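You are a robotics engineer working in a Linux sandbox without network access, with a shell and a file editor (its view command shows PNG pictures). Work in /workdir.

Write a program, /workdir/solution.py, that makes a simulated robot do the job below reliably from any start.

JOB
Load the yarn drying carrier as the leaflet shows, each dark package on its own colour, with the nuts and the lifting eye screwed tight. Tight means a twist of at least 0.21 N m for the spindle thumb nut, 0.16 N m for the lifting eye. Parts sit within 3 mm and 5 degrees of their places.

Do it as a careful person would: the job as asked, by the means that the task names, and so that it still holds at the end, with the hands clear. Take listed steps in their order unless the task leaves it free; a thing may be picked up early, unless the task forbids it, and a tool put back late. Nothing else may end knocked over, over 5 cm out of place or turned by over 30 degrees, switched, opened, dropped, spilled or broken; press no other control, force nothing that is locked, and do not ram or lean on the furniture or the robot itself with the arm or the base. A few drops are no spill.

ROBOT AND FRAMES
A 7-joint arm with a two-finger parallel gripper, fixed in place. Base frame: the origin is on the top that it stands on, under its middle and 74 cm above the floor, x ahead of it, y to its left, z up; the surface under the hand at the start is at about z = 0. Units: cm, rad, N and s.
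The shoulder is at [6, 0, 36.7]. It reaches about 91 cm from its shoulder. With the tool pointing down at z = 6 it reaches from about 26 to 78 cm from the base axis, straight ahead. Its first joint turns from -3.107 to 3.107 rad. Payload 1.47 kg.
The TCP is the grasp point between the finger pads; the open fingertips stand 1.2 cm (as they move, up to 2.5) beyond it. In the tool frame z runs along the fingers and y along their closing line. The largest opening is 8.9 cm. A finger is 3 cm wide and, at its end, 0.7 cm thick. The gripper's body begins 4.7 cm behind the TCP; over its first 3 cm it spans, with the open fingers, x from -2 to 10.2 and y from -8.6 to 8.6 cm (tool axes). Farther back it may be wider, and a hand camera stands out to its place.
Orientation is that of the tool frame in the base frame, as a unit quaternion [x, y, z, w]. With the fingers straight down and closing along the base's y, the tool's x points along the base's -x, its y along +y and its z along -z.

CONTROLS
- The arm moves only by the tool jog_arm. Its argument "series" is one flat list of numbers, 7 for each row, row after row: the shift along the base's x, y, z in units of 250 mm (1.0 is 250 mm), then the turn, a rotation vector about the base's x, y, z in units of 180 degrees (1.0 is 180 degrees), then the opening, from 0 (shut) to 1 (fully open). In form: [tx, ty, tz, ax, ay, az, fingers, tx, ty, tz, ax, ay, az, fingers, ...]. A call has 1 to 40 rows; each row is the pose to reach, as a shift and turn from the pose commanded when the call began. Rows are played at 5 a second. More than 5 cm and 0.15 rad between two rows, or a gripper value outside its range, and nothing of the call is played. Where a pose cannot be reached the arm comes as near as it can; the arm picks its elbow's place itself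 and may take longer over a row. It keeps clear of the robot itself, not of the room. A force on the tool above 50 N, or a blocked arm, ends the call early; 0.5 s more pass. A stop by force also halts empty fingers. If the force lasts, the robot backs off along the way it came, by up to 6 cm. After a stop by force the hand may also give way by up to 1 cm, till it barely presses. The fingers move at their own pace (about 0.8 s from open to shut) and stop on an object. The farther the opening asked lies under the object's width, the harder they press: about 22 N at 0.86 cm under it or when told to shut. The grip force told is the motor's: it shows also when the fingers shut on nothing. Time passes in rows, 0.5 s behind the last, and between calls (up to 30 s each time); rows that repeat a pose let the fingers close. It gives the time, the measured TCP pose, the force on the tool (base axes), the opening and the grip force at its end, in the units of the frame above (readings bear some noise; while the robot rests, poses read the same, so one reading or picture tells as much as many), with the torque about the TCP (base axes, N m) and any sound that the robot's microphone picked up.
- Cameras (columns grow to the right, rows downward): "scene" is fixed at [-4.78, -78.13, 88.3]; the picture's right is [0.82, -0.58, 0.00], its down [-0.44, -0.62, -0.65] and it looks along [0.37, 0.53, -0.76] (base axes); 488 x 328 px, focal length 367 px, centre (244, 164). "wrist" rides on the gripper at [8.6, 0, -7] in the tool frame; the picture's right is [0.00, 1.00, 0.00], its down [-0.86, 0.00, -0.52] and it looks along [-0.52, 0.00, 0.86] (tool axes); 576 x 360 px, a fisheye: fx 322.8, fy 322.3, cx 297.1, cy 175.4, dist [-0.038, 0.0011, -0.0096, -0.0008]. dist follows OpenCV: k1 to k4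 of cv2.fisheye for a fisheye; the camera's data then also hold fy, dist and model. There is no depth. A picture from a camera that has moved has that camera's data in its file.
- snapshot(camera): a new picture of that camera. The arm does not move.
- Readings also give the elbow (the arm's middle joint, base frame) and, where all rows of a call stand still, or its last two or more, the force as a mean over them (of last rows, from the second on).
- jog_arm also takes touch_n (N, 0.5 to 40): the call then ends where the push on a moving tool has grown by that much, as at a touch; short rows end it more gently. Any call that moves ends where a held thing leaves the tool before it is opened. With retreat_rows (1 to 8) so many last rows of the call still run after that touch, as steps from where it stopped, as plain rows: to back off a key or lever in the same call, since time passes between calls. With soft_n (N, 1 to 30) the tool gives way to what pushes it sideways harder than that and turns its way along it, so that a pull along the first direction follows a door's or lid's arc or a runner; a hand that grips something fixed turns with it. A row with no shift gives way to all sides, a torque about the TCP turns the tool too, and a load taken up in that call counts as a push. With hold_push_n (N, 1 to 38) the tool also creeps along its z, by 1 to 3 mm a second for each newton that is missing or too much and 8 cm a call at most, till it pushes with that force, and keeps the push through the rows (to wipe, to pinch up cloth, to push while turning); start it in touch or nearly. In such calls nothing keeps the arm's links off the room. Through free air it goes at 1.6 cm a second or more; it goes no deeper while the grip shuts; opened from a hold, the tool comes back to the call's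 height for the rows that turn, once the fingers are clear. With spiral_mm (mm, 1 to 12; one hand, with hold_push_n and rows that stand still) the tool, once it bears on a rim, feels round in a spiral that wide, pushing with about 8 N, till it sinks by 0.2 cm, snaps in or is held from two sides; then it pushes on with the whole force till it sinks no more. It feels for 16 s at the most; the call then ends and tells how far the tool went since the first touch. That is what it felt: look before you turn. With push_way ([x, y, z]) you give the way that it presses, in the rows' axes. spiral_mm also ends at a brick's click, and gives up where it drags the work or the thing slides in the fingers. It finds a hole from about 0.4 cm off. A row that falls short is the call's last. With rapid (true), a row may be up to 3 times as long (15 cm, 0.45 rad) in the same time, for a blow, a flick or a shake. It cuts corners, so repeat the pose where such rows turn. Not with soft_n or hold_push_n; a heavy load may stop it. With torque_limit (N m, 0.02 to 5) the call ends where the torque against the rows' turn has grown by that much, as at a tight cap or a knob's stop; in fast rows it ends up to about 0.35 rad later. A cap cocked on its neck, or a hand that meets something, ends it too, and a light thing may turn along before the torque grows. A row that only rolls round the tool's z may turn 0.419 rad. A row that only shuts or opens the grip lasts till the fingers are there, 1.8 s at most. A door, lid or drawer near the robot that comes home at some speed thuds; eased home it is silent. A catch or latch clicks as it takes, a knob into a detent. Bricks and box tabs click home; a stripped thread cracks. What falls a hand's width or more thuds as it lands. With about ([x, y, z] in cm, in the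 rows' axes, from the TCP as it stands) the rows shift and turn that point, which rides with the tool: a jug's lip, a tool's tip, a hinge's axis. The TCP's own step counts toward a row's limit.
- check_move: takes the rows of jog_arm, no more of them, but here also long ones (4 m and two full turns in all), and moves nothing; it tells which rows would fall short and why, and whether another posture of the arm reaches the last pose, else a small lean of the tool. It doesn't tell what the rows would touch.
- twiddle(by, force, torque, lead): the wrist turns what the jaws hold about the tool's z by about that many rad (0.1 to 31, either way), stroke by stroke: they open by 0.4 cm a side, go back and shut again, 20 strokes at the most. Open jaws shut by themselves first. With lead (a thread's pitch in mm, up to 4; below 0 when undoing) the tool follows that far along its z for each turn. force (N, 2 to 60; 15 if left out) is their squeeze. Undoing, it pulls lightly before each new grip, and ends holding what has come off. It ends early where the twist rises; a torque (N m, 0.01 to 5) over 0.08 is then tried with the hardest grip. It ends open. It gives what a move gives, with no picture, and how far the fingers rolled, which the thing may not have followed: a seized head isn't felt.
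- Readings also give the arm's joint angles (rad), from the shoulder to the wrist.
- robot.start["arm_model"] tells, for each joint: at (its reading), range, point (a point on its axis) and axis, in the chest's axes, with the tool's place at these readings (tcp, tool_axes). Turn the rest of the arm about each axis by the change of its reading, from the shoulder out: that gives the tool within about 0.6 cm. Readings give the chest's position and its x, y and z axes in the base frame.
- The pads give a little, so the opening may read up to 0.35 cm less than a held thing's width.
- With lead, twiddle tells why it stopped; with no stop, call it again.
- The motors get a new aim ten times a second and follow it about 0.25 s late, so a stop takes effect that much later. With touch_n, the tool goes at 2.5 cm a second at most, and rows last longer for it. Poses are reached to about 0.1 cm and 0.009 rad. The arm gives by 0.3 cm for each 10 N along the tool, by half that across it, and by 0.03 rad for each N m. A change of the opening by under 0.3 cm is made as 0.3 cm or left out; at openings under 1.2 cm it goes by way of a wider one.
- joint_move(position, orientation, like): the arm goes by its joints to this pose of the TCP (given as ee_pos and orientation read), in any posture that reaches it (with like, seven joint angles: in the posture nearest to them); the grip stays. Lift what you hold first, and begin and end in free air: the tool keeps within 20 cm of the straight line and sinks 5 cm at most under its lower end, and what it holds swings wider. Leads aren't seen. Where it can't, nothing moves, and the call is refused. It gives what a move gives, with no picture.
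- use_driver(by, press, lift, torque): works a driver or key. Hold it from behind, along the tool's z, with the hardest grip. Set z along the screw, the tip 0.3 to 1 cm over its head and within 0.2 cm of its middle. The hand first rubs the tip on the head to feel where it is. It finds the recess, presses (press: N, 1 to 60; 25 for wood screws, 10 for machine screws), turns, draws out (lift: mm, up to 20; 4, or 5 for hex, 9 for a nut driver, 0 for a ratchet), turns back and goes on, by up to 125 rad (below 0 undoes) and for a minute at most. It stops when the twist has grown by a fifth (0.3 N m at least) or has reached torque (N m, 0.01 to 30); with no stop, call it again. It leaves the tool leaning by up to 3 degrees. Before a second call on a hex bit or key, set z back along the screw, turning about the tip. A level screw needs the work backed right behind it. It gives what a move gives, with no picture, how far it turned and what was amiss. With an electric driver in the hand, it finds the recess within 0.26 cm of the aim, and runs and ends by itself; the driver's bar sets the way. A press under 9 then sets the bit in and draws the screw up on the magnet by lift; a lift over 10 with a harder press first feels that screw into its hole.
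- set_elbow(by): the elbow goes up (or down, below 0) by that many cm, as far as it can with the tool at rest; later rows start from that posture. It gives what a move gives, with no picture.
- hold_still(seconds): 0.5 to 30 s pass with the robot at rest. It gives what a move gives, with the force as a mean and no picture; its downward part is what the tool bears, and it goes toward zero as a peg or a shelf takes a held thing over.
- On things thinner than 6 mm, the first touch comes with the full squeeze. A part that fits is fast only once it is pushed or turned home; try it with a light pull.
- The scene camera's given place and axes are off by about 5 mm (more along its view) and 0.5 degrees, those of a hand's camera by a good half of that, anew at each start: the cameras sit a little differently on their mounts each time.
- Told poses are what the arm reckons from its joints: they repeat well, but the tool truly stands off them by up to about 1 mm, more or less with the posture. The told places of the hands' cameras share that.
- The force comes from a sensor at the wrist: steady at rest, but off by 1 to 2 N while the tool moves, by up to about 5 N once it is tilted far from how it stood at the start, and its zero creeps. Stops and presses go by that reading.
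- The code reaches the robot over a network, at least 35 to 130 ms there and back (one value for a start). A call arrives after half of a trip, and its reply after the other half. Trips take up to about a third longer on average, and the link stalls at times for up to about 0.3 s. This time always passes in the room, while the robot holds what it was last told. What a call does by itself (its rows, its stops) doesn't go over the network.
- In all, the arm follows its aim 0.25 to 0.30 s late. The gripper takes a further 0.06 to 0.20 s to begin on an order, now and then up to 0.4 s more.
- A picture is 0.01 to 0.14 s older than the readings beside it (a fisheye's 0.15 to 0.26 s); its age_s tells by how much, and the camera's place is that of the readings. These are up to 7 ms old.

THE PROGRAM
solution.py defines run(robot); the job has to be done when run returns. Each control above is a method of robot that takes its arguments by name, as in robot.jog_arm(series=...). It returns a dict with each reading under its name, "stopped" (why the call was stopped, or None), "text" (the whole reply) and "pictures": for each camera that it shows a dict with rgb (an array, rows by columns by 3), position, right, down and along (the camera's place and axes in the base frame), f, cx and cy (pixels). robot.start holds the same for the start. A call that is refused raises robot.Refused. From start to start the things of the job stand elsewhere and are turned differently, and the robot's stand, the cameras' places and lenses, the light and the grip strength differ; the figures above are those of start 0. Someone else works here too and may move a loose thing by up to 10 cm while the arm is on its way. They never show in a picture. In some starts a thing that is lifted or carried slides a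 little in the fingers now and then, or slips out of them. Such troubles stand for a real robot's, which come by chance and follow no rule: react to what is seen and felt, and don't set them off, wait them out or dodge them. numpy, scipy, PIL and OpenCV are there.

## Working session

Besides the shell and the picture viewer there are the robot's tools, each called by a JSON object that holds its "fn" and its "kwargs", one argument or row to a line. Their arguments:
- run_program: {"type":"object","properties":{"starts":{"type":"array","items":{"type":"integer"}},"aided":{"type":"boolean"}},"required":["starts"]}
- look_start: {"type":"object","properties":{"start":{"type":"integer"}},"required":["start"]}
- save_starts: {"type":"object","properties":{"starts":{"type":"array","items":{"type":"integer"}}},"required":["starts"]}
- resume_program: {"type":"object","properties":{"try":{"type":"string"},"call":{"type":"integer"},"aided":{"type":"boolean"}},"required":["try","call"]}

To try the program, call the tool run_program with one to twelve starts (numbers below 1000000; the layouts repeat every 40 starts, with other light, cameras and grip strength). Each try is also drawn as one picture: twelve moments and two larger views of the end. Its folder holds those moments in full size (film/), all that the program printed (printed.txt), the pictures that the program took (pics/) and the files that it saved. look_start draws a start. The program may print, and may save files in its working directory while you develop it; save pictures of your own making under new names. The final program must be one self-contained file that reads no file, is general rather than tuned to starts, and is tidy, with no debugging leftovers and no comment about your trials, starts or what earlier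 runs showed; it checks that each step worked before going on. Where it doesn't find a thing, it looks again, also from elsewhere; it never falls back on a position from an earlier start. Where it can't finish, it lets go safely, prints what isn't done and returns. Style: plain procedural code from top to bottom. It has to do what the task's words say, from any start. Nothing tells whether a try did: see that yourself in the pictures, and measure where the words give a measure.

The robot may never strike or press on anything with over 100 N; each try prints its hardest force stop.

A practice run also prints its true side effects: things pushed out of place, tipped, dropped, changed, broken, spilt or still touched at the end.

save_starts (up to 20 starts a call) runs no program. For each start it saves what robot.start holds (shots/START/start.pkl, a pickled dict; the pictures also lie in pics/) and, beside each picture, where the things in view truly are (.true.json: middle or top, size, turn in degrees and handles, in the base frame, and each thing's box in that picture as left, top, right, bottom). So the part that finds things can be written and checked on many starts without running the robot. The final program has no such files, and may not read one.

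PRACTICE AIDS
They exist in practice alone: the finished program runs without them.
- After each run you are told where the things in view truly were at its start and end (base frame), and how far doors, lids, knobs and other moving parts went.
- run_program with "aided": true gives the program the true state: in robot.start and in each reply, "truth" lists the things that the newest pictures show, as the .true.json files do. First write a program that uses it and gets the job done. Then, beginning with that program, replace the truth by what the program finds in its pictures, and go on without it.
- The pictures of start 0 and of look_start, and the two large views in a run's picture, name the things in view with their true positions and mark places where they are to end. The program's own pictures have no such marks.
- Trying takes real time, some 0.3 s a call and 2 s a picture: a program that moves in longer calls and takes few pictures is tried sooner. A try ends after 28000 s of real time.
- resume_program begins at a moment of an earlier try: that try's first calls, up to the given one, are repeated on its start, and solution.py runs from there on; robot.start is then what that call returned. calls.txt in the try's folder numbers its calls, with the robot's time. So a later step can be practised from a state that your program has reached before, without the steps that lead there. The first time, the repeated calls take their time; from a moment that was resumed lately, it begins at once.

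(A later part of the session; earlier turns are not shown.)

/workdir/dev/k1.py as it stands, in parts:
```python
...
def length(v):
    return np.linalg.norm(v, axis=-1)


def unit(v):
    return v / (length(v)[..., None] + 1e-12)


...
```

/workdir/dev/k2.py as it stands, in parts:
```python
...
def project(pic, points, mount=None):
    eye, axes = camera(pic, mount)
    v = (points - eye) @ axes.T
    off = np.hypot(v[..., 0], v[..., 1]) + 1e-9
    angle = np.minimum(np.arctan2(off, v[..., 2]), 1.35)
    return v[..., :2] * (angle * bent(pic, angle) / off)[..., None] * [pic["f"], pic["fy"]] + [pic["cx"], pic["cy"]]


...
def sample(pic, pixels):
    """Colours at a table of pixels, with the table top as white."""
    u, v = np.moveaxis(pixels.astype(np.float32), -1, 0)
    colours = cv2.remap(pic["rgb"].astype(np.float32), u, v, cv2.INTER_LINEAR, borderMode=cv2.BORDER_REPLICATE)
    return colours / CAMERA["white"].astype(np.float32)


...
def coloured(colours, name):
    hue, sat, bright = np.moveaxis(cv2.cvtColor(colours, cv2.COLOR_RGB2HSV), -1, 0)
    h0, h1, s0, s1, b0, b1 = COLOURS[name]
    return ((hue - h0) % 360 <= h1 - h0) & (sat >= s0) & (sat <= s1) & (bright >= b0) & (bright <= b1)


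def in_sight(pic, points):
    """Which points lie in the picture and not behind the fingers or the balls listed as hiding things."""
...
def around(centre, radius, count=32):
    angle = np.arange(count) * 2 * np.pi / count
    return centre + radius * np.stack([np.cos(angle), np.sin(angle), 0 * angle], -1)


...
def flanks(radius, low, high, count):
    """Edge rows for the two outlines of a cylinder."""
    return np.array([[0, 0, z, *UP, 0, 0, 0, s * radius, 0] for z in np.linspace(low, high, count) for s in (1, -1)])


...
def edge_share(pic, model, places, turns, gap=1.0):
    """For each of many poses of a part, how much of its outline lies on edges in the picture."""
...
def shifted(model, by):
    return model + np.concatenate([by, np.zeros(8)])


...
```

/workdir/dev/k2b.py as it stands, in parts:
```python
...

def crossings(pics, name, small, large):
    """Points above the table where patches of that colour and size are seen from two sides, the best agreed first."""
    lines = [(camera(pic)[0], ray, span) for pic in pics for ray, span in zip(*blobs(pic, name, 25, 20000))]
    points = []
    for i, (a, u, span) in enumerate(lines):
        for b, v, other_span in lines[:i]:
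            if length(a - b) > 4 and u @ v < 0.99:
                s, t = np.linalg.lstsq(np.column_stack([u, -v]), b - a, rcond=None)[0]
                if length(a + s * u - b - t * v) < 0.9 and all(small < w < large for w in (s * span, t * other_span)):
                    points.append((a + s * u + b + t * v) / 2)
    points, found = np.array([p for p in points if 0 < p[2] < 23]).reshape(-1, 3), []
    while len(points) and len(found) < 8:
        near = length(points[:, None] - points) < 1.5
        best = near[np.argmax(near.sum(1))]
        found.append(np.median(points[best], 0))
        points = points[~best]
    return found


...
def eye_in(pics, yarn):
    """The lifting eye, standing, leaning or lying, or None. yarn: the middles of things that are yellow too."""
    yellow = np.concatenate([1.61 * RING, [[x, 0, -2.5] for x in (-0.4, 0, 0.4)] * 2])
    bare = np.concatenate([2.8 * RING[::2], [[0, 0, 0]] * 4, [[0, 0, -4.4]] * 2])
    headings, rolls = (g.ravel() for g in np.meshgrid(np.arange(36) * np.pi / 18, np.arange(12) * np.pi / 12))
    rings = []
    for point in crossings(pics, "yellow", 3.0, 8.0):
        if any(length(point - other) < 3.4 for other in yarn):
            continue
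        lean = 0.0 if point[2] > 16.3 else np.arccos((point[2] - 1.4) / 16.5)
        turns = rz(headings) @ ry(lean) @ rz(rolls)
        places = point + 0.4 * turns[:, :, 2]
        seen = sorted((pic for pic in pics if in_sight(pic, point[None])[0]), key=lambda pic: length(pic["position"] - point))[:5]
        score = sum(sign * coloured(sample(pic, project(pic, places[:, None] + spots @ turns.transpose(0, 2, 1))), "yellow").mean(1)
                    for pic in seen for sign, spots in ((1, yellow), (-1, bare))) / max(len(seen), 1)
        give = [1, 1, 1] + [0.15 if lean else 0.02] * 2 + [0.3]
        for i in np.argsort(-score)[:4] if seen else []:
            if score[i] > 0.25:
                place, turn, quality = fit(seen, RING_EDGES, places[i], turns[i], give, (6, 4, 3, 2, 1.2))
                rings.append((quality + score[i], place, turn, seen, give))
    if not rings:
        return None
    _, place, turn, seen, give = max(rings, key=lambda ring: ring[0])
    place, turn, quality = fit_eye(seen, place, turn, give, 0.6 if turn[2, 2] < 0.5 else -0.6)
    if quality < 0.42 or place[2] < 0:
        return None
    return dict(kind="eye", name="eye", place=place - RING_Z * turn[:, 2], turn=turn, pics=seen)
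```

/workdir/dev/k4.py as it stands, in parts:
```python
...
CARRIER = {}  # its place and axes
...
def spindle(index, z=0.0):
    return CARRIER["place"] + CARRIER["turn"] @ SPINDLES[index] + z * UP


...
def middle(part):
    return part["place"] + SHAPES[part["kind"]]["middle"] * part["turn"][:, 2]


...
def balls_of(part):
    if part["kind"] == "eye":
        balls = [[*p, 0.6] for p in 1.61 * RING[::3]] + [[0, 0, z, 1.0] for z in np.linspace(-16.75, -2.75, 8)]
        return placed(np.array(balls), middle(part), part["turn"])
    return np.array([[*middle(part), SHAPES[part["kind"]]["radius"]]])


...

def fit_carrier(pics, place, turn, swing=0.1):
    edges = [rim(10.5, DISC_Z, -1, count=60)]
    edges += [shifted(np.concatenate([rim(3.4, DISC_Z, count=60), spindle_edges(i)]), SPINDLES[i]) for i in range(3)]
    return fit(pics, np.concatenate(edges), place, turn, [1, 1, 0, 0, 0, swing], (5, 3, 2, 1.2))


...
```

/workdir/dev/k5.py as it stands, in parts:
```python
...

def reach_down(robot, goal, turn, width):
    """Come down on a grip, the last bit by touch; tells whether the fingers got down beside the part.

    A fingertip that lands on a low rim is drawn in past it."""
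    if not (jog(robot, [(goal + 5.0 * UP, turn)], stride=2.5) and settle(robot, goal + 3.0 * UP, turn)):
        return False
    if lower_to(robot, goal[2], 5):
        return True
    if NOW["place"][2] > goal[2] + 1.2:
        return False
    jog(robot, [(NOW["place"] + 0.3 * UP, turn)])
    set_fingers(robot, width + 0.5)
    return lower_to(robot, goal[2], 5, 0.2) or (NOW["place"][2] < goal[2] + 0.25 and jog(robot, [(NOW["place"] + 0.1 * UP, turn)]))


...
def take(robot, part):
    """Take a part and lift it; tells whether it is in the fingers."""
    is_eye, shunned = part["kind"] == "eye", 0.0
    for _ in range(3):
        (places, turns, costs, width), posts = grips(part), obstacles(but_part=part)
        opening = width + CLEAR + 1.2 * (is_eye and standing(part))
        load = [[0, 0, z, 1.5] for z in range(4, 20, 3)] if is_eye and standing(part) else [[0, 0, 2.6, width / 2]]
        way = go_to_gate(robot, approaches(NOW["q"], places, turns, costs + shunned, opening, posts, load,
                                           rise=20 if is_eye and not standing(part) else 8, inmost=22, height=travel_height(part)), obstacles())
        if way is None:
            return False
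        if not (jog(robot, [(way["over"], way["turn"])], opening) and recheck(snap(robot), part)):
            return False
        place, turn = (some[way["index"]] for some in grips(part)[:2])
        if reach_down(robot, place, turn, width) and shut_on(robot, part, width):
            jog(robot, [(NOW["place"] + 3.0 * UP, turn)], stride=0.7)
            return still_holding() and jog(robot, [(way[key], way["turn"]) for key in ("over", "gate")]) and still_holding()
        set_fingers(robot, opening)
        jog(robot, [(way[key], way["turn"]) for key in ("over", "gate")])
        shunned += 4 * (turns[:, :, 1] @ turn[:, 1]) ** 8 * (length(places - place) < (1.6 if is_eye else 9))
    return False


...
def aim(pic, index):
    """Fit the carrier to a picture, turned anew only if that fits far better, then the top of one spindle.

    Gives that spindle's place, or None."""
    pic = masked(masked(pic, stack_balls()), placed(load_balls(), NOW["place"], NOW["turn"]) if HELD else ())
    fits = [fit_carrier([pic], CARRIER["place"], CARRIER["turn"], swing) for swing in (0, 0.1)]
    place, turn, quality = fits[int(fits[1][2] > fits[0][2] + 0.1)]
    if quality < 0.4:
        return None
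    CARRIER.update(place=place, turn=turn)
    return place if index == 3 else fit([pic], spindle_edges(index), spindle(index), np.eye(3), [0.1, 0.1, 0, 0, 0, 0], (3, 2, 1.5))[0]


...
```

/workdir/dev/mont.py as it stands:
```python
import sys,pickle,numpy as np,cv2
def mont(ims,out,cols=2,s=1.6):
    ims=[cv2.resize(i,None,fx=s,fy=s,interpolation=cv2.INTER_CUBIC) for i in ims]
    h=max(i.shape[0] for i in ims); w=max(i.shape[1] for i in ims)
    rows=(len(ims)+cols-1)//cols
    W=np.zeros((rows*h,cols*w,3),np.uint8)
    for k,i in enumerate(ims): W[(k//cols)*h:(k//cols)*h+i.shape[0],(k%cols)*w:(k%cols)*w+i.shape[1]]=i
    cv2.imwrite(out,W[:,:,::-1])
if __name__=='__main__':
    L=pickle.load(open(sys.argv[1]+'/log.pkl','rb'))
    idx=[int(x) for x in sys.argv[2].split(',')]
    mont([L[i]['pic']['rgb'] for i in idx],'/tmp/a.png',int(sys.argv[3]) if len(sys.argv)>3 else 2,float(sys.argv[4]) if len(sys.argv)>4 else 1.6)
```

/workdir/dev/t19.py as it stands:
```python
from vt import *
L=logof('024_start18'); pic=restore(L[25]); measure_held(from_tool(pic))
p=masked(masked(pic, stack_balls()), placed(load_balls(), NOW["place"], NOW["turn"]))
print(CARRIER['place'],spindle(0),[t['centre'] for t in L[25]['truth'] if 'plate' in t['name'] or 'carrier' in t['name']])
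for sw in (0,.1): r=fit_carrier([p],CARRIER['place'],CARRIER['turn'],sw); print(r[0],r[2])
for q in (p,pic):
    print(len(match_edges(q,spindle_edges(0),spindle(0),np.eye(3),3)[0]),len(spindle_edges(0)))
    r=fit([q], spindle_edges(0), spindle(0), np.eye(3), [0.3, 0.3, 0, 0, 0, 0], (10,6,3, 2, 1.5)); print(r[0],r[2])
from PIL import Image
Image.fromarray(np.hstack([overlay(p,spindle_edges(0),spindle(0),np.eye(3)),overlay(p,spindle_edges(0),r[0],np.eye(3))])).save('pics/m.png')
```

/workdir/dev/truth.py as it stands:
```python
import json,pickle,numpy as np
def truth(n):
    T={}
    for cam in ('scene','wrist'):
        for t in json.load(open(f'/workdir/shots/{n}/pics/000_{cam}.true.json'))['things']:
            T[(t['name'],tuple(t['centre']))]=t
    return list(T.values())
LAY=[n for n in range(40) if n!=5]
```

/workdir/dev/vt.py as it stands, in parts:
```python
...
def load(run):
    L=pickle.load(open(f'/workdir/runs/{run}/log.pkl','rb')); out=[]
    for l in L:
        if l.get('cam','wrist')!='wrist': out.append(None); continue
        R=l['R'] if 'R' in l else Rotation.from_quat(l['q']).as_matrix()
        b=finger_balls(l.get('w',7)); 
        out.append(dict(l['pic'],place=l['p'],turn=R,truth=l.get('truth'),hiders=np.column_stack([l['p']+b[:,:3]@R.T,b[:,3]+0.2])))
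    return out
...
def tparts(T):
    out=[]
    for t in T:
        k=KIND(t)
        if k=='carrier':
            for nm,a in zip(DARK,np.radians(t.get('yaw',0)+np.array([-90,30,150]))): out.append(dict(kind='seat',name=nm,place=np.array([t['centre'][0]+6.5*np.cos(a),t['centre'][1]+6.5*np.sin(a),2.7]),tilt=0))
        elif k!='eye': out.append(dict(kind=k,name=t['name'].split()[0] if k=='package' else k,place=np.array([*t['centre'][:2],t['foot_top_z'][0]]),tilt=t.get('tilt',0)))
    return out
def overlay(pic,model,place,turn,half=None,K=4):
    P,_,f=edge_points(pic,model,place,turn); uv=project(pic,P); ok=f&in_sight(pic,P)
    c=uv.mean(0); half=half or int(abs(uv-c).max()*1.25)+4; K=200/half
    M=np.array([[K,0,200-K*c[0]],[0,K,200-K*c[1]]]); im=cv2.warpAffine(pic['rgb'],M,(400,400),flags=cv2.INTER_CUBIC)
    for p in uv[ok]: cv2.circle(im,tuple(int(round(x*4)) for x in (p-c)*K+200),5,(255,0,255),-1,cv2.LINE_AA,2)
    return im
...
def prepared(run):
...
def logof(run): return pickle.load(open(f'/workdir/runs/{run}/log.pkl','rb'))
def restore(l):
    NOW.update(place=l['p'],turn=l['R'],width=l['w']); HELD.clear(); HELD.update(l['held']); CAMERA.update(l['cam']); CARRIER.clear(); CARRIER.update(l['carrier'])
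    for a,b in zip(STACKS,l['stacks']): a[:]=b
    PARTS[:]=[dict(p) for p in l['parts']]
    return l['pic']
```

View /workdir/pics/m.png

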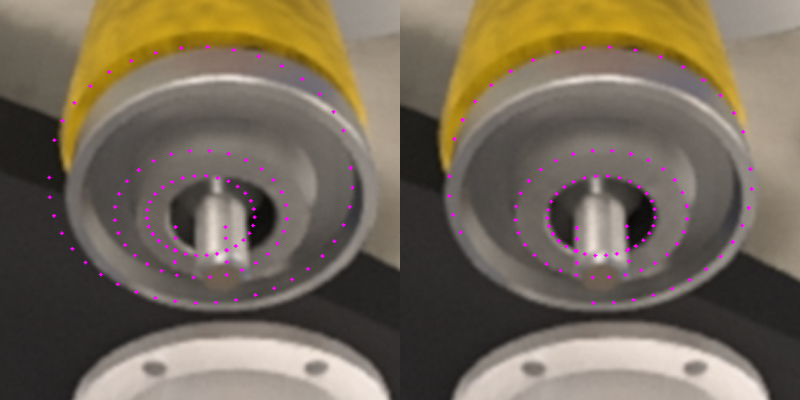

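```bash
cd /workdir; python3 - <<'E'
s=open('dev/k4.py').read()
s=s.replace('''def fit_carrier(pics, place, turn, swing=0.1):''','''def fit_carrier(pics, place, turn, swing=0.1, wide=()):''')
s=s.replace('''[1, 1, 0, 0, 0, swing], (5, 3, 2, 1.2))''','''[1, 1, 0, 0, 0, swing], (*wide, 5, 3, 2, 1.2))''')
open('dev/k4.py','w').write(s)
s=open('dev/k5.py').read()
s=s.replace('''    """Fit the carrier to a picture, turned anew only if that fits far better, then the top of one spindle.
''','''    """Fit the carrier to a picture, turned or moved far only if that fits much better, then the top of one spindle.
''')
s=s.replace('''    fits = [fit_carrier([pic], CARRIER["place"], CARRIER["turn"], swing) for swing in (0, 0.1)]
    place, turn, quality = fits[int(fits[1][2] > fits[0][2] + 0.1)]
''','''    fits = [fit_carrier([pic], CARRIER["place"], CARRIER["turn"], swing, wide) for wide in ((), (16, 9)) for swing in (0, 0.1)]
    place, turn, quality = fits[np.argmax([f[2] - doubt for f, doubt in zip(fits, (0, 0.1, 0.1, 0.2))])]
''')
s=s.replace('''def reach_down(robot, goal, turn, width):
    """Come down on a grip, the last bit by touch; tells whether the fingers got down beside the part.

    A fingertip that lands on a low rim is drawn in past it."""''','''def reach_down(robot, goal, turn, width, slack):
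    """Come down on a grip, the last bit by touch; tells whether the fingers got down to within slack of it.

    A fingertip that lands on a low rim is drawn in past it."""''')
s=s.replace('''(NOW["place"][2] < goal[2] + 0.25 and jog''','''(NOW["place"][2] < goal[2] + slack and jog''')
s=s.replace('''        if reach_down(robot, place, turn, width) and shut_on''','''        if reach_down(robot, place, turn, width, 0.25 if part["kind"] in ("plate", "eye") else 0.6) and shut_on''')
open('dev/k5.py','w').write(s)
E
cat >> dev/t19.py <<'E'
print(aim(pic,0),CARRIER['place'])
E
python3 dev/t19.py | tail -1; cat dev/t17.py; python3 dev/t17.py 2>&1 | tail -12 | cut -c1-200; cd dev; python3 - <<'E'
from truth import *
for n in LAY:
    x=[(t['name'][:14],t['centre'],t.get('tilt')) for t in truth(n) if t.get('tilt',0)>5 and 'eye' not in t['name']]
    if x: print(n,x)
E
```

```text
[20.3   8.89 -0.  ] [26.81  8.97 -0.  ]
from vt import *
import glob
for d in sorted(glob.glob('runs/022_*')):
    L=logof(d.split('/')[1]); out=[]; last=None
    for i,l in enumerate(L):
        c=[t for t in l['truth'] if 'carrier' in t['name'] and 'yaw' in t]
        if not l['carrier'] or not c: continue
        e=(l['carrier']['place']-c[0]['centre'])[:2]; a=np.degrees(wrap(heading(l['carrier']['turn'][:,0])-np.radians(c[0]['yaw']-90)))
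        key=(round(a/2),*np.round(e/.4))
        if (abs(a)>1.6 or length(e)>.3) and key!=last: out.append('%d:%s %.0f° (true %s %.0f) st%d'%(i,e.round(1),a,np.array(c[0]['centre'][:2]),c[0]['yaw'],sum(map(len,l['stacks']))))
        last=key
    print(d[9:],'; '.join(out[:8]))
start0 42:[ 0.4 -0.2] 4° (true [ 26.8 -17.5] -91) st6
start1 45:[-0.2  0.6] 6° (true [26.6 18.9] -86) st7
start12 44:[0.3 0. ] -2° (true [30.5 -5.1] -136) st11; 77:[0.2 0.2] 0° (true [30.5 -5.1] -136) st15
start13 
start16 77:[ 1.3 -2.8] 18° (true [26.1 12.5] -108) st13; 94:[0.1 0.2] 2° (true [26.1 12.5] -108) st12; 100:[0.2 0.2] 2° (true [26.1 12.5] -108) st12; 109:[0.2 0.2] 2° (true [26.1 12.5] -108) st12; 142
start17 
start18 42:[-0.  -0.5] -3° (true [26.8  9.2] -89) st10; 55:[-0.  -0.3] -3° (true [26.8  9.2] -89) st12
start20 
start21 68:[-0.  -0.2] -2° (true [26.2 23.4] -95) st12; 75:[-0.  -0.3] -2° (true [26.2 23.4] -95) st13; 86:[-0.1 -0.1] -2° (true [26.2 23.4] -95) st13
start22 
start26 
start48 
7 [('white yarn pac', [41.5, 61.8, 3.7], 14), ('spindle thumb ', [32.5, -12.1, 1.4], 180)]
9 [('white yarn pac', [36.9, 25.1, 3.7], 81)]
19 [('pink yarn pack', [21.0, 49.3, 3.9], 8)]
23 [('spindle thumb ', [25.3, -3.6, 1.8], 45)]
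25 [('red yarn packa', [47.4, 45.5, 3.1], 10)]
36 [('spindle thumb ', [21.9, -11.5, 1.5], 8)]
```

```bash
cd /workdir; cat > dev/t20.py <<'E'
from vt import *
from PIL import Image
rows=[]
for run,pt in (('014_start7',[41.5,61.8,3.7]),('014_start7',[32.5,-12.1,1.4]),('014_start9',[36.9,25.1,3.7]),('014_start23',[25.3,-3.6,1.8])):
    pics=[p for p in load(run) if p and in_sight(p,np.array([pt]))[0]]
    pics.sort(key=lambda p:length(p['position']-pt)); row=[]
    for p in pics[:5]:
        c=project(p,np.array(pt,float)); half=p['f']*(7 if pt[2]>3 else 4)/length(p['position']-pt); K=120/half
        row.append(cv2.warpAffine(p['rgb'],np.array([[K,0,120-K*c[0]],[0,K,120-K*c[1]]]),(240,240),flags=cv2.INTER_CUBIC))
    while len(row)<5: row.append(0*row[0])
    rows.append(np.hstack(row))
Image.fromarray(np.vstack(rows)).save('pics/m.png')
E
python3 dev/t20.py
```

```text
(no output)
```

View /workdir/pics/m.png

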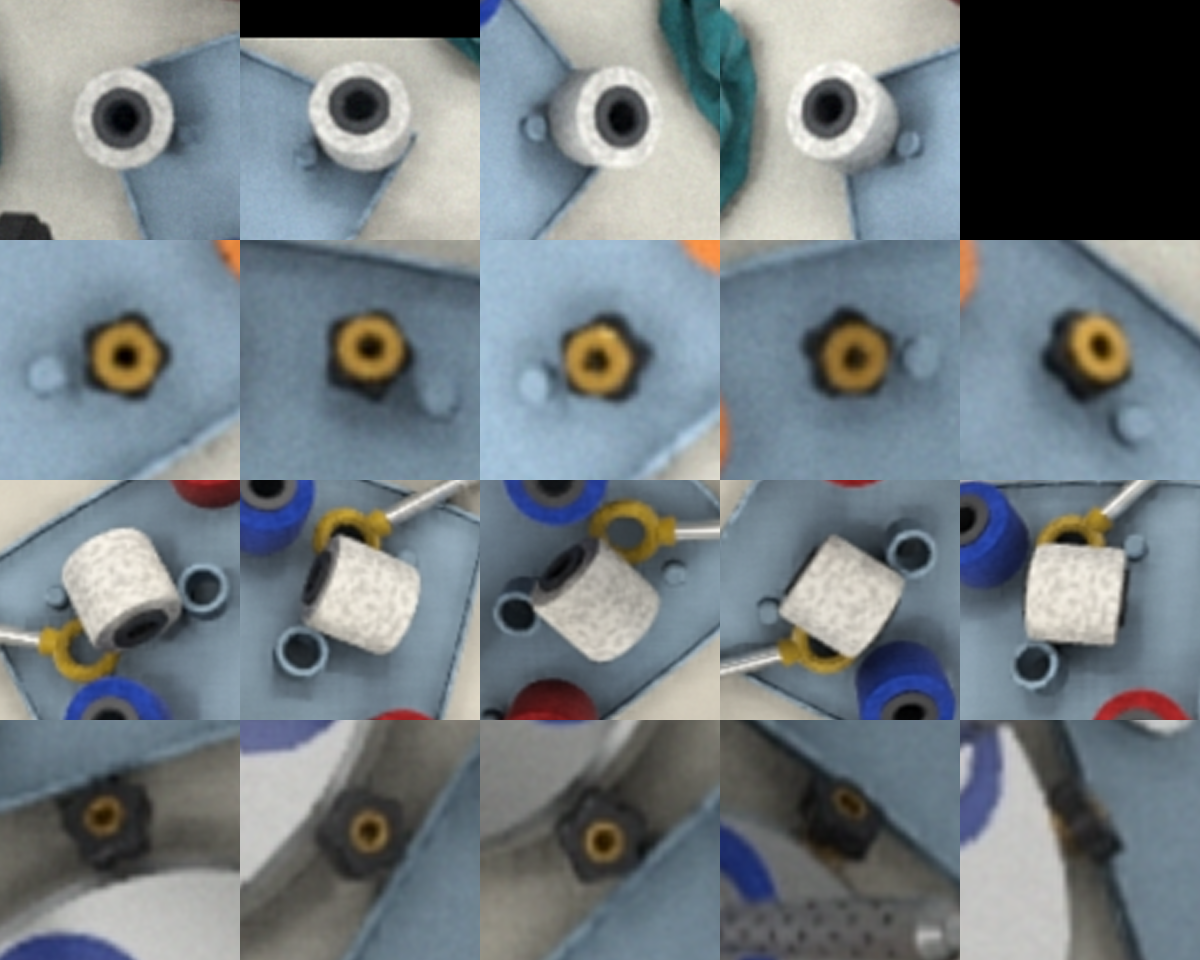

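```bash
cd /workdir; cp -r dev/k*.py dev/old/; cat >> dev/k2b.py <<'E'


# Round parts from any side. Bands: radius, height, the way that they face (0 is outward), and colour (None is the yarn's).
BANDS = {"package": [(2.85, 1.3, 0, None), (2.85, 2.9, 0, None), (2.85, 4.5, 0, None), (2.25, 5.5, 1, None), (2.25, 0.3, -1, None),
                     (1.25, 5.8, 1, "dark"), (1.25, 0.0, -1, "dark")],
         "spacer": [(1.2, 1.2, 1, "orange"), (2.1, 1.2, 1, "orange"), (2.4, 0.6, 0, "orange"), (1.2, 0, -1, "orange"), (2.1, 0, -1, "orange")],
         "nut": [(0.5, 1.75, 1, "brass"), (1.05, 1.7, 1, "dark"), (1.35, 1.2, 0, "dark"), (1.0, 0.25, 0, "brass"), (0.75, 0, -1, "brass")]}
OUTLINES = {kind: np.concatenate([flanks(radius, low, high, 6), rim(end, low - bulge, count=16), rim(end, high + bulge, count=16)])
            for kind, radius, low, high, end, bulge in
            (("package", 2.85, 1.0, 4.8, 2.65, 0.5), ("spacer", 2.43, 0.2, 1.0, 2.4, 0.15), ("nut", 1.45, 0.8, 1.5, 1.4, 0.15))}


def likeness(pics, kind, name, feet, turns):
    """For each of many poses of a round part, how well the pictures show its colours and its outline."""
    hits, seen, out = {}, {}, around(np.zeros(3), 1.0, 14)
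    for radius, z, facing, colour in BANDS[kind]:
        points = feet[:, None] + (radius * out + z * UP) @ turns.transpose(0, 2, 1)
        normals = (facing * UP + (not facing) * out) @ turns.transpose(0, 2, 1)
        for pic in pics:
            weight = np.maximum((normals * unit(pic["position"] - points)).sum(2) - 0.15, 0) * in_sight(pic, points)
            hits[colour] = hits.get(colour, 0) + (weight * coloured(sample(pic, project(pic, points)), colour or name)).sum(1)
            seen[colour] = seen.get(colour, 1) + weight.sum(1)
    outline = np.mean([edge_share(pic, OUTLINES[kind], feet, turns) for pic in pics], 0)
    return (np.mean([hits[colour] / seen[colour] for colour in hits], 0) + outline) / 2


def fit_tumbled(pics, kind, name, centre, axis, spread, swing):
    """Breed poses of a round part about a first guess; gives the likest one as a part, and its likeness."""
    chance, half = np.random.default_rng(0), SHAPES[kind]["middle"]
    centres, axes = centre[None], axis[None]
    for step in 0.68 ** np.arange(8):
        parents = chance.integers(len(centres), size=500 if step == 1 else 200)
        centres = np.concatenate([centres, centres[parents] + step * spread * chance.normal(size=(len(parents), 3))])
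        axes = np.concatenate([axes, unit(axes[parents] + min(step * swing, 0.5 + 9 * (step == 1)) * chance.normal(size=(len(parents), 3)))])
        turns = rz(np.arctan2(axes[:, 1], axes[:, 0])) @ ry(np.arccos(np.clip(axes[:, 2], -1, 1)))
        score = likeness(pics, kind, name, centres - half * axes, turns)
        best = np.argsort(-score)[:int(6 + 24 * step)]
        centres, axes = centres[best], axes[best]
    turn = turns[best[0]] @ ry(np.pi * (kind != "nut" and axes[0, 2] < 0))
    return dict(kind=kind, name=name, place=centres[0] - half * turn[:, 2], turn=turn, pics=pics), score[best[0]]


def tumbled_in(pics, kind, name, taken):
    """A round part that leans, lies or stands on its head away from the places that are taken, or None."""
    radius, found = SHAPES[kind]["radius"], []
    marks = {"nut": [("dark", 1.8, 4.4), ("brass", 0.6, 2.6)], "spacer": [("orange", 3.5, 6.5)]}.get(kind, [(name, 4.5, 9.5)])
    for colour, small, large in marks + [("dark", 1.8, 4.4)] * (name == "white"):
        for point in crossings(pics, colour, small, large, lambda p: p[2] < 7.5 and (length((taken - p)[:, :2]) > 2.6).all()):
            seen = sorted((pic for pic in pics if in_sight(pic, point[None])[0]), key=lambda pic: length(pic["position"] - point))[:5]
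            if len(seen) > 1:
                found.append(fit_tumbled(seen, kind, name, point, UP, radius * (0.7 if kind == "package" and colour == "dark" else 0.3), 9))
    return found
E
python3 - <<'E'
s=open('/workdir/dev/k2b.py').read()
s=s.replace('def crossings(pics, name, small, large):','def crossings(pics, name, small, large, wanted):')
s=s.replace('if 0 < p[2] < 23])','if p[2] > 0 and wanted(p)])')
s=s.replace('''    for point in crossings(pics, "yellow", 3.0, 8.0):
        if any(length(point - other) < 3.4 for other in yarn):
            continue
''','''    for point in crossings(pics, "yellow", 3.0, 8.0, lambda p: p[2] < 23 and all(length(p - other) > 3.4 for other in yarn)):
''')
open('/workdir/dev/k2b.py','w').write(s)
E
cat > dev/t21.py <<'E'
from vt import *
from PIL import Image
rows=[]
cases=[('014_start7','package','white',[41.5,61.8,3.7]),('014_start7','nut','nut',[32.5,-12.1,1.4]),('014_start9','package','white',[36.9,25.1,3.7]),('014_start23','nut','nut',[25.3,-3.6,1.8])]
for run,kind,name,pt in cases:
    pics,G=prepared(run); n=int(run.split('start')[1]); T=truth(n)
    taken=[t['centre'] for t in T if length(np.subtract(t['centre'],pt))>0.3 and 'eye' not in t['name']]+[p['place'] for p in tparts(T) if p['kind']=='seat']
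    t0=time.time(); F=tumbled_in(pics,kind,name,np.array(taken,float)); F.sort(key=lambda f:-f[1])
    print(run,kind,'%.1fs'%(time.time()-t0),'true',pt)
    for p,q in F[:4]: print('   %.2f'%q,middle(p),p['turn'][:,2],'tilt %.0f'%np.degrees(np.arccos(p['turn'][2,2])))
    if F:
        p=F[0][0]; row=[cv2.resize(overlay(x,OUTLINES[kind],p['place'],p['turn']),(240,240)) for x in p['pics']]
        while len(row)<5: row.append(0*row[0])
        rows.append(np.hstack(row))
Image.fromarray(np.vstack(rows)).save('pics/m.png')
E
python3 dev/t21.py
```

```text
014_start7 package 8.4s true [41.5, 61.8, 3.7]
   0.71 [41.43 62.93  3.93] [ 0.05 -0.66  0.75] tilt 41
   0.71 [51.12 13.78  2.62] [-0.89  0.15  0.43] tilt 64
   0.62 [59.58 20.67  3.59] [0.62 0.66 0.43] tilt 65
   0.57 [ 27.96 -18.7    7.74] [ 0.43 -0.78  0.46] tilt 63
014_start7 nut 10.0s true [32.5, -12.1, 1.4]
   0.86 [ 32.36 -12.09   1.39] [ 0.33 -0.27 -0.9 ] tilt 154
   0.86 [ 32.43 -12.08   1.43] [ 0.42  0.15 -0.9 ] tilt 154
   0.83 [ 32.59 -12.02   2.13] [-0.3   0.22 -0.93] tilt 158
   0.74 [23.19 57.41  1.35] [-0.57 -0.7  -0.42] tilt 115
014_start9 package 10.1s true [36.9, 25.1, 3.7]
   0.80 [36.79 25.02  3.85] [-0.99  0.02  0.15] tilt 81
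   0.72 [36.93 24.68  3.19] [-0.92  0.19  0.35] tilt 70
   0.66 [ 50.59 -12.77   1.2 ] [-0.05 -0.77  0.63] tilt 51
   0.65 [ 47.73 -32.24  -0.71] [-0.39 -0.28  0.88] tilt 29
014_start23 nut 9.8s true [25.3, -3.6, 1.8]
   0.80 [25.31 -3.66  2.03] [ 0.36 -0.59  0.72] tilt 44
   0.71 [48.83 19.    4.79] [ 0.94 -0.32 -0.07] tilt 94
   0.61 [ 49.9  -18.49   0.32] [ 0.99 -0.06  0.1 ] tilt 84
   0.60 [ 46.75 -18.5    0.89] [-0.97 -0.09 -0.22] tilt 103
```

View /workdir/pics/m.png

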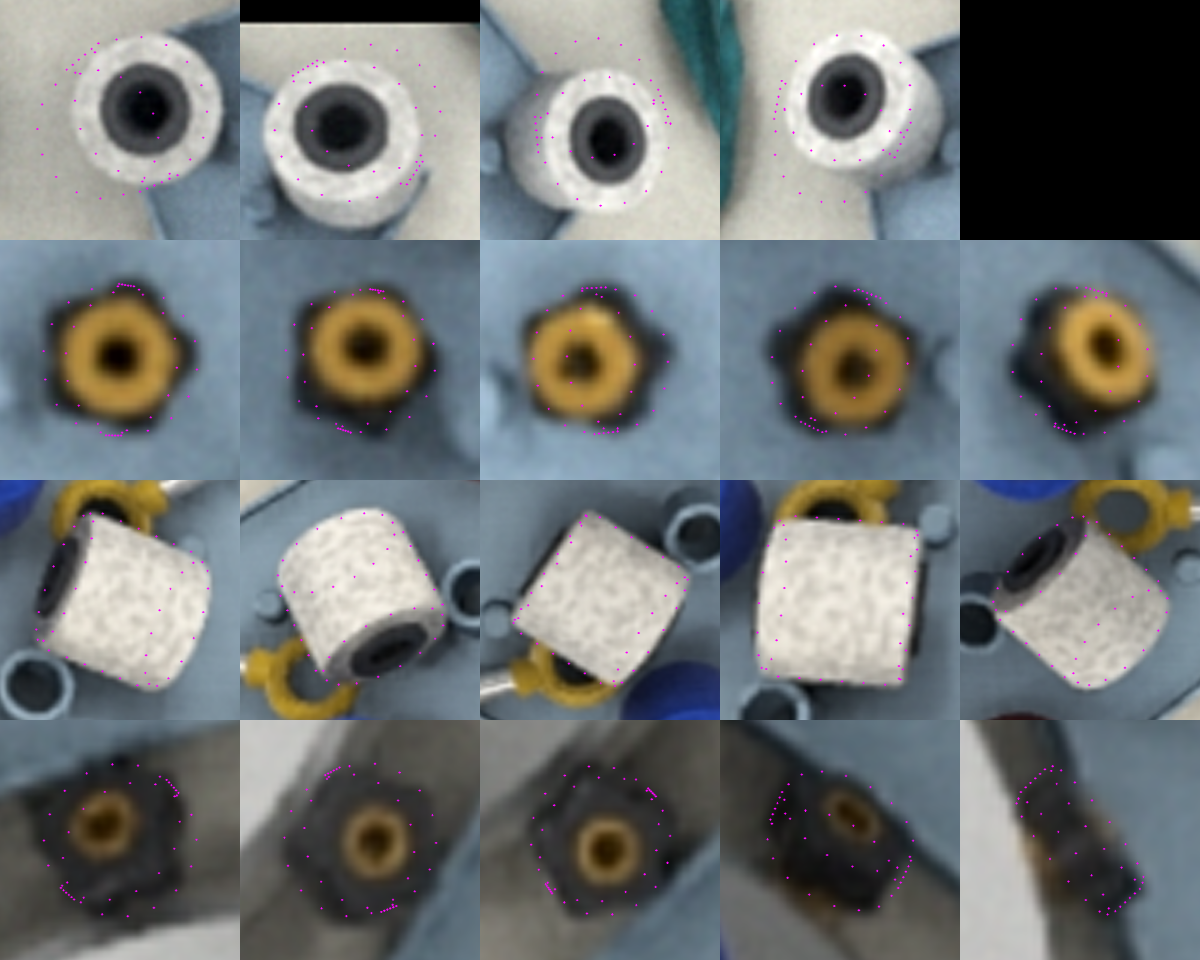

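```bash
cd /workdir; python3 - <<'E'
s=open('/workdir/dev/k2b.py').read()
a=s.index('# Round parts from any side.'); b=s.index('def fit_tumbled')
s=s[:a]+'''# Round parts from any side, about the middle of their widest part, which is that high over the foot.
WAIST = {"package": 2.9, "spacer": 0.6, "nut": 1.15}
OUTLINES = {kind: shifted(SHAPES[kind]["edges"], -WAIST[kind] * UP) for kind in ("package", "spacer")}
OUTLINES["nut"] = np.concatenate([flanks(1.45, -0.3, 0.3, 4), rim(1.42, 0.55, -1, count=24), rim(1.42, -0.55, 1, count=24)])
# Their bands of colour: radius, height, the way that they face along the axis (0 is outward), and colour (None is the yarn's).
BANDS = {"package": [(2.85, z, 0, None) for z in (-1.7, 0, 1.7)]
         + [(r, s * z, s, colour) for s in (1, -1) for r, z, colour in ((2.15, 2.65, None), (1.35, 2.9, "dark"))],
         "spacer": [(2.4, 0, 0, "orange")] + [(r, 0.6 * s, s, "orange") for s in (1, -1) for r in (1.2, 2.1)],
         "nut": [(0.47, 0.65, 1, "brass"), (1.0, 0.55, 1, "dark"), (1.35, 0, 0, "dark"), (0.55, -1.15, -1, "brass"), (0.85, -1.15, -1, "brass")]}


def likeness(pics, kind, name, centres, turns):
    """For each of many poses of a round part, how well the pictures show its colours and its outline."""
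    hits, seen, outline, out = {}, {}, 0, around(np.zeros(3), 1.0, 14)
    for pic in pics:
        from_below = ((pic["position"] - centres) * turns[:, :, 2]).sum(1) < 0
        outline += edge_share(pic, OUTLINES[kind], centres, turns @ ry(np.pi * from_below)) / len(pics)
        for radius, z, facing, colour in BANDS[kind]:
            points = centres[:, None] + (radius * out + z * UP) @ turns.transpose(0, 2, 1)
            normals = (facing * UP + (not facing) * out) @ turns.transpose(0, 2, 1)
            weight = np.maximum((normals * unit(pic["position"] - points)).sum(2) - 0.15, 0) * in_sight(pic, points)
            hits[colour] = hits.get(colour, 0) + (weight * coloured(sample(pic, project(pic, points)), colour or name)).sum(1)
            seen[colour] = seen.get(colour, 1) + weight.sum(1)
    return outline * np.prod([0.1 + 0.9 * hits[colour] / seen[colour] for colour in hits], 0)


'''+s[b:]
s=s.replace('''    chance, half = np.random.default_rng(0), SHAPES[kind]["middle"]
    centres, axes = centre[None], axis[None]
''','''    chance, centres, axes = np.random.default_rng(0), centre[None], axis[None]
''').replace('centres - half * axes, turns)','centres, turns)').replace('centres[0] - half * turn','centres[0] - WAIST[kind] * turn')
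open('/workdir/dev/k2b.py','w').write(s)
E
sed -i "s/OUTLINES\[kind\],p\['place'\],p\['turn'\]/OUTLINES[kind],p['place']+WAIST[kind]*p['turn'][:,2],p['turn']@ry(np.pi*((x['position']-p['place'])@p['turn'][:,2]<0))/" dev/t21.py; python3 dev/t21.py
```

```text
014_start7 package 20.4s true [41.5, 61.8, 3.7]
   0.62 [40.84 61.95  3.5 ] [ 0.14 -0.27  0.95] tilt 18
   0.44 [51.05 14.5   3.21] [-0.9   0.3   0.33] tilt 71
   0.32 [25.79 14.03  2.31] [-0.67 -0.68  0.3 ] tilt 73
   0.26 [60.51 21.12 -0.65] [ 0.96 -0.22  0.18] tilt 79
014_start7 nut 12.9s true [32.5, -12.1, 1.4]
   0.69 [ 32.4  -12.09   1.54] [ 0.5   0.01 -0.87] tilt 150
   0.68 [ 32.4  -12.12   1.29] [ 0.47  0.01 -0.88] tilt 152
   0.62 [ 32.5  -12.16   1.92] [ 0.36  0.02 -0.93] tilt 159
   0.54 [23.27 57.23  0.57] [-0.79 -0.4  -0.46] tilt 117
014_start9 package 26.6s true [36.9, 25.1, 3.7]
   0.62 [36.79 25.02  3.85] [-0.99  0.02  0.15] tilt 81
   0.59 [37.05 24.94  3.55] [-0.98  0.03  0.2 ] tilt 78
   0.38 [ 51.18 -12.47   0.93] [-0.55 -0.68  0.48] tilt 61
   0.36 [ 47.81 -31.98   1.41] [-0.81 -0.55  0.19] tilt 79
014_start23 nut 12.2s true [25.3, -3.6, 1.8]
   0.72 [25.35 -3.71  1.9 ] [ 0.22 -0.65  0.73] tilt 43
   0.36 [48.14 18.73  3.59] [-0.59 -0.26 -0.76] tilt 140
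   0.19 [64.69 -0.18  3.91] [ 0.6  -0.54  0.59] tilt 54
   0.19 [28.19 41.92 -1.52] [0.27 0.92 0.27] tilt 74
```

```bash
cd /workdir; cat > dev/t22.py <<'E'
from vt import *
pics,G=prepared('014_start7'); pt=np.array([32.5,-12.1,1.05])
seen=sorted((p for p in pics if in_sight(p,pt[None])[0]),key=lambda p:length(p['position']-pt))[:5]
for c,ax in ((pt,[0,0,-1]),(pt+[-.05,0,.1],[0,0,-1]),(pt+[-.05,0,.25],[0,0,-1]),(np.array([32.4,-12.09,1.54])+.3*np.array([.5,0,-.87]),[.5,0,-.87])):
    ax=unit(np.array(ax,float)); T=(rz(np.arctan2(ax[1],ax[0]))@ry(np.arccos(ax[2])))[None]
    print(c,likeness(seen,'nut','nut',c[None],T),[round(float(edge_share(p,OUTLINES['nut'],c[None],T@ry(np.pi))[0]),2) for p in seen])
    out=around(np.zeros(3),1,14)
    for r,z,f,col in BANDS['nut']+[(1.2,-.55,-1,'dark'),(1.3,-.55,-1,'dark'),(1.07,-.85,0,'brass')]:
        P=c+(r*out+z*UP)@T[0].T; N=(f*UP+(not f)*out)@T[0].T; h=s=0
        for p in seen:
            w=np.maximum((N*unit(p['position']-P)).sum(1)-.15,0); h+=(w*coloured(sample(p,project(p,P)[None]),col)[0]).sum(); s+=w.sum()
        if s: print('   ',r,z,col,'%.2f of %.1f'%(h/s,s))
E
python3 dev/t22.py
```

```text
[ 32.5  -12.1    1.05] [0.48] [0.79, 0.79, 0.81, 0.81, 0.81]
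    1.35 0 dark 0.80 of 2.3
    0.55 -1.15 brass 1.00 of 55.2
    0.85 -1.15 brass 1.00 of 55.2
    1.2 -0.55 dark 0.65 of 55.2
    1.3 -0.55 dark 0.84 of 55.2
    1.07 -0.85 brass 1.00 of 2.5
[ 32.45 -12.1    1.15] [0.48] [0.8, 0.81, 0.83, 0.82, 0.82]
    1.35 0 dark 0.80 of 2.3
    0.55 -1.15 brass 1.00 of 55.1
    0.85 -1.15 brass 1.00 of 55.1
    1.2 -0.55 dark 0.72 of 55.2
    1.3 -0.55 dark 0.92 of 55.2
    1.07 -0.85 brass 1.00 of 2.5
[ 32.45 -12.1    1.3 ] [0.59] [0.79, 0.81, 0.83, 0.82, 0.83]
    1.35 0 dark 1.00 of 2.3
    0.55 -1.15 brass 1.00 of 55.1
    0.85 -1.15 brass 1.00 of 55.1
    1.2 -0.55 dark 0.82 of 55.2
    1.3 -0.55 dark 0.95 of 55.2
    1.07 -0.85 brass 1.00 of 2.5
[ 32.55 -12.09   1.28] [0.69] [0.81, 0.75, 0.82, 0.82, 0.82]
    1.35 0 dark 1.00 of 9.4
    0.55 -1.15 brass 0.93 of 40.0
    0.85 -1.15 brass 0.95 of 40.0
    1.2 -0.55 dark 0.39 of 40.4
    1.3 -0.55 dark 0.57 of 40.4
    1.07 -0.85 brass 0.98 of 9.7
```

```bash
cd /workdir; python3 - <<'E'
s=open('/workdir/dev/k2b.py').read()
s=s.replace('''(1.35, 0, 0, "dark"), (0.55, -1.15, -1, "brass"), (0.85, -1.15, -1, "brass")]}''','''(1.35, 0, 0, "dark"), (1.3, -0.55, -1, "dark"),
                 (1.05, -0.85, 0, "brass"), (0.55, -1.15, -1, "brass"), (0.85, -1.15, -1, "brass")]}''')
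s=s.replace('''        centres, axes = centres[best], axes[best]
''','''        centres, axes = centres[best], axes[best]
        if step < 0.5 and score.max() < 0.25:
            break
''')
open('/workdir/dev/k2b.py','w').write(s)
E
cat > dev/t21.py <<'E'
from vt import *
from PIL import Image
rows=[]
cases=[('014_start7','package','white',[41.5,61.8,3.7]),('014_start7','nut','nut',[32.5,-12.1,1.4]),('014_start9','package','white',[36.9,25.1,3.7]),('014_start23','nut','nut',[25.3,-3.6,1.8]),('022_start21','nut','nut',None)]
for run,kind,name,pt in cases:
    if pt:
        pics,G=prepared(run); n=int(run.split('start')[1]); T=truth(n)
        taken=[t['centre'] for t in T if length(np.subtract(t['centre'],pt))>0.3]+[p['place'] for p in tparts(T) if p['kind']=='seat']
    else:
        L=logof(run); restore(L[-1]); pics=[l['pic'] for l in L[-26:]]; taken=[spindle(i) for i in range(3)]+[b[:3] for p in PARTS for b in balls_of(p)]
        print([(t['centre'],t['tilt']) for t in L[-3]['truth']+L[-12]['truth']+L[-20]['truth'] if 'nut' in t['name']])
    t0=time.time(); F=tumbled_in(pics,kind,name,np.array(taken,float)); F.sort(key=lambda f:-f[1])
    print(run,kind,'%.1fs'%(time.time()-t0),'true',pt)
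    for p,q in F[:4]: print('   %.2f'%q,middle(p),p['turn'][:,2],'tilt %.0f'%np.degrees(np.arccos(p['turn'][2,2])))
    if F:
        p=F[0][0]; row=[cv2.resize(overlay(x,OUTLINES[kind],p['place']+WAIST[kind]*p['turn'][:,2],p['turn']@ry(np.pi*((x['position']-p['place'])@p['turn'][:,2]<0))),(200,200)) for x in p['pics']]
        while len(row)<5: row.append(0*row[0])
        rows.append(np.hstack(row))
Image.fromarray(np.vstack(rows)).save('pics/m.png')
E
python3 dev/t21.py
```

```text
014_start7 package 12.8s true [41.5, 61.8, 3.7]
   0.62 [40.84 61.95  3.5 ] [ 0.14 -0.27  0.95] tilt 18
   0.44 [51.05 14.5   3.21] [-0.9   0.3   0.33] tilt 71
   0.25 [26.07 14.09  2.02] [-0.75 -0.63  0.22] tilt 77
   0.23 [60.54 19.93  1.27] [0.64 0.62 0.45] tilt 63
014_start7 nut 9.8s true [32.5, -12.1, 1.4]
   0.77 [ 32.44 -12.13   1.49] [-0.14  0.09 -0.99] tilt 171
   0.73 [ 32.44 -12.06   1.72] [-0.19  0.13 -0.97] tilt 167
   0.61 [ 32.47 -12.     2.16] [-0.15  0.03 -0.99] tilt 171
   0.46 [22.97 57.2   0.62] [-0.04 -0.97 -0.23] tilt 103
014_start9 package 16.2s true [36.9, 25.1, 3.7]
   0.62 [36.79 25.02  3.85] [-0.99  0.02  0.15] tilt 81
   0.59 [37.05 24.94  3.55] [-0.98  0.03  0.2 ] tilt 78
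   0.38 [ 51.18 -12.47   0.93] [-0.55 -0.68  0.48] tilt 61
   0.24 [14.24  6.56  0.16] [-0.73 -0.15  0.67] tilt 48
014_start23 nut 8.6s true [25.3, -3.6, 1.8]
   0.64 [25.37 -3.67  1.8 ] [ 0.26 -0.67  0.7 ] tilt 46
   0.34 [49.32 19.52  4.36] [ 0.97 -0.26  0.03] tilt 88
   0.10 [64.83 -0.4   4.43] [ 0.17 -0.63  0.76] tilt 40
   0.08 [ 49.58 -18.39   1.15] [ 0.94 -0.01  0.33] tilt 71
[([24.7, 18.6, 4.0], 90), ([29.0, 17.5, 17.8], 0), ([19.8, 23.9, 17.8], 0), ([24.7, 18.6, 4.0], 90), ([29.0, 17.5, 17.8], 0), ([19.8, 23.9, 17.8], 0), ([24.7, 18.6, 4.0], 90), ([29.0, 17.5, 17.8], 0), ([19.8, 23.9, 17.8], 0)]
022_start21 nut 12.1s true None
   0.48 [24.57 18.7   3.9 ] [-0.58 -0.81 -0.03] tilt 91
   0.47 [24.51 18.64  3.6 ] [-0.62 -0.78 -0.01] tilt 91
   0.31 [50.   34.3   4.32] [ 0.84 -0.48 -0.25] tilt 105
   0.10 [28.15 12.09  3.66] [-0.24 -0.91 -0.33] tilt 109
```

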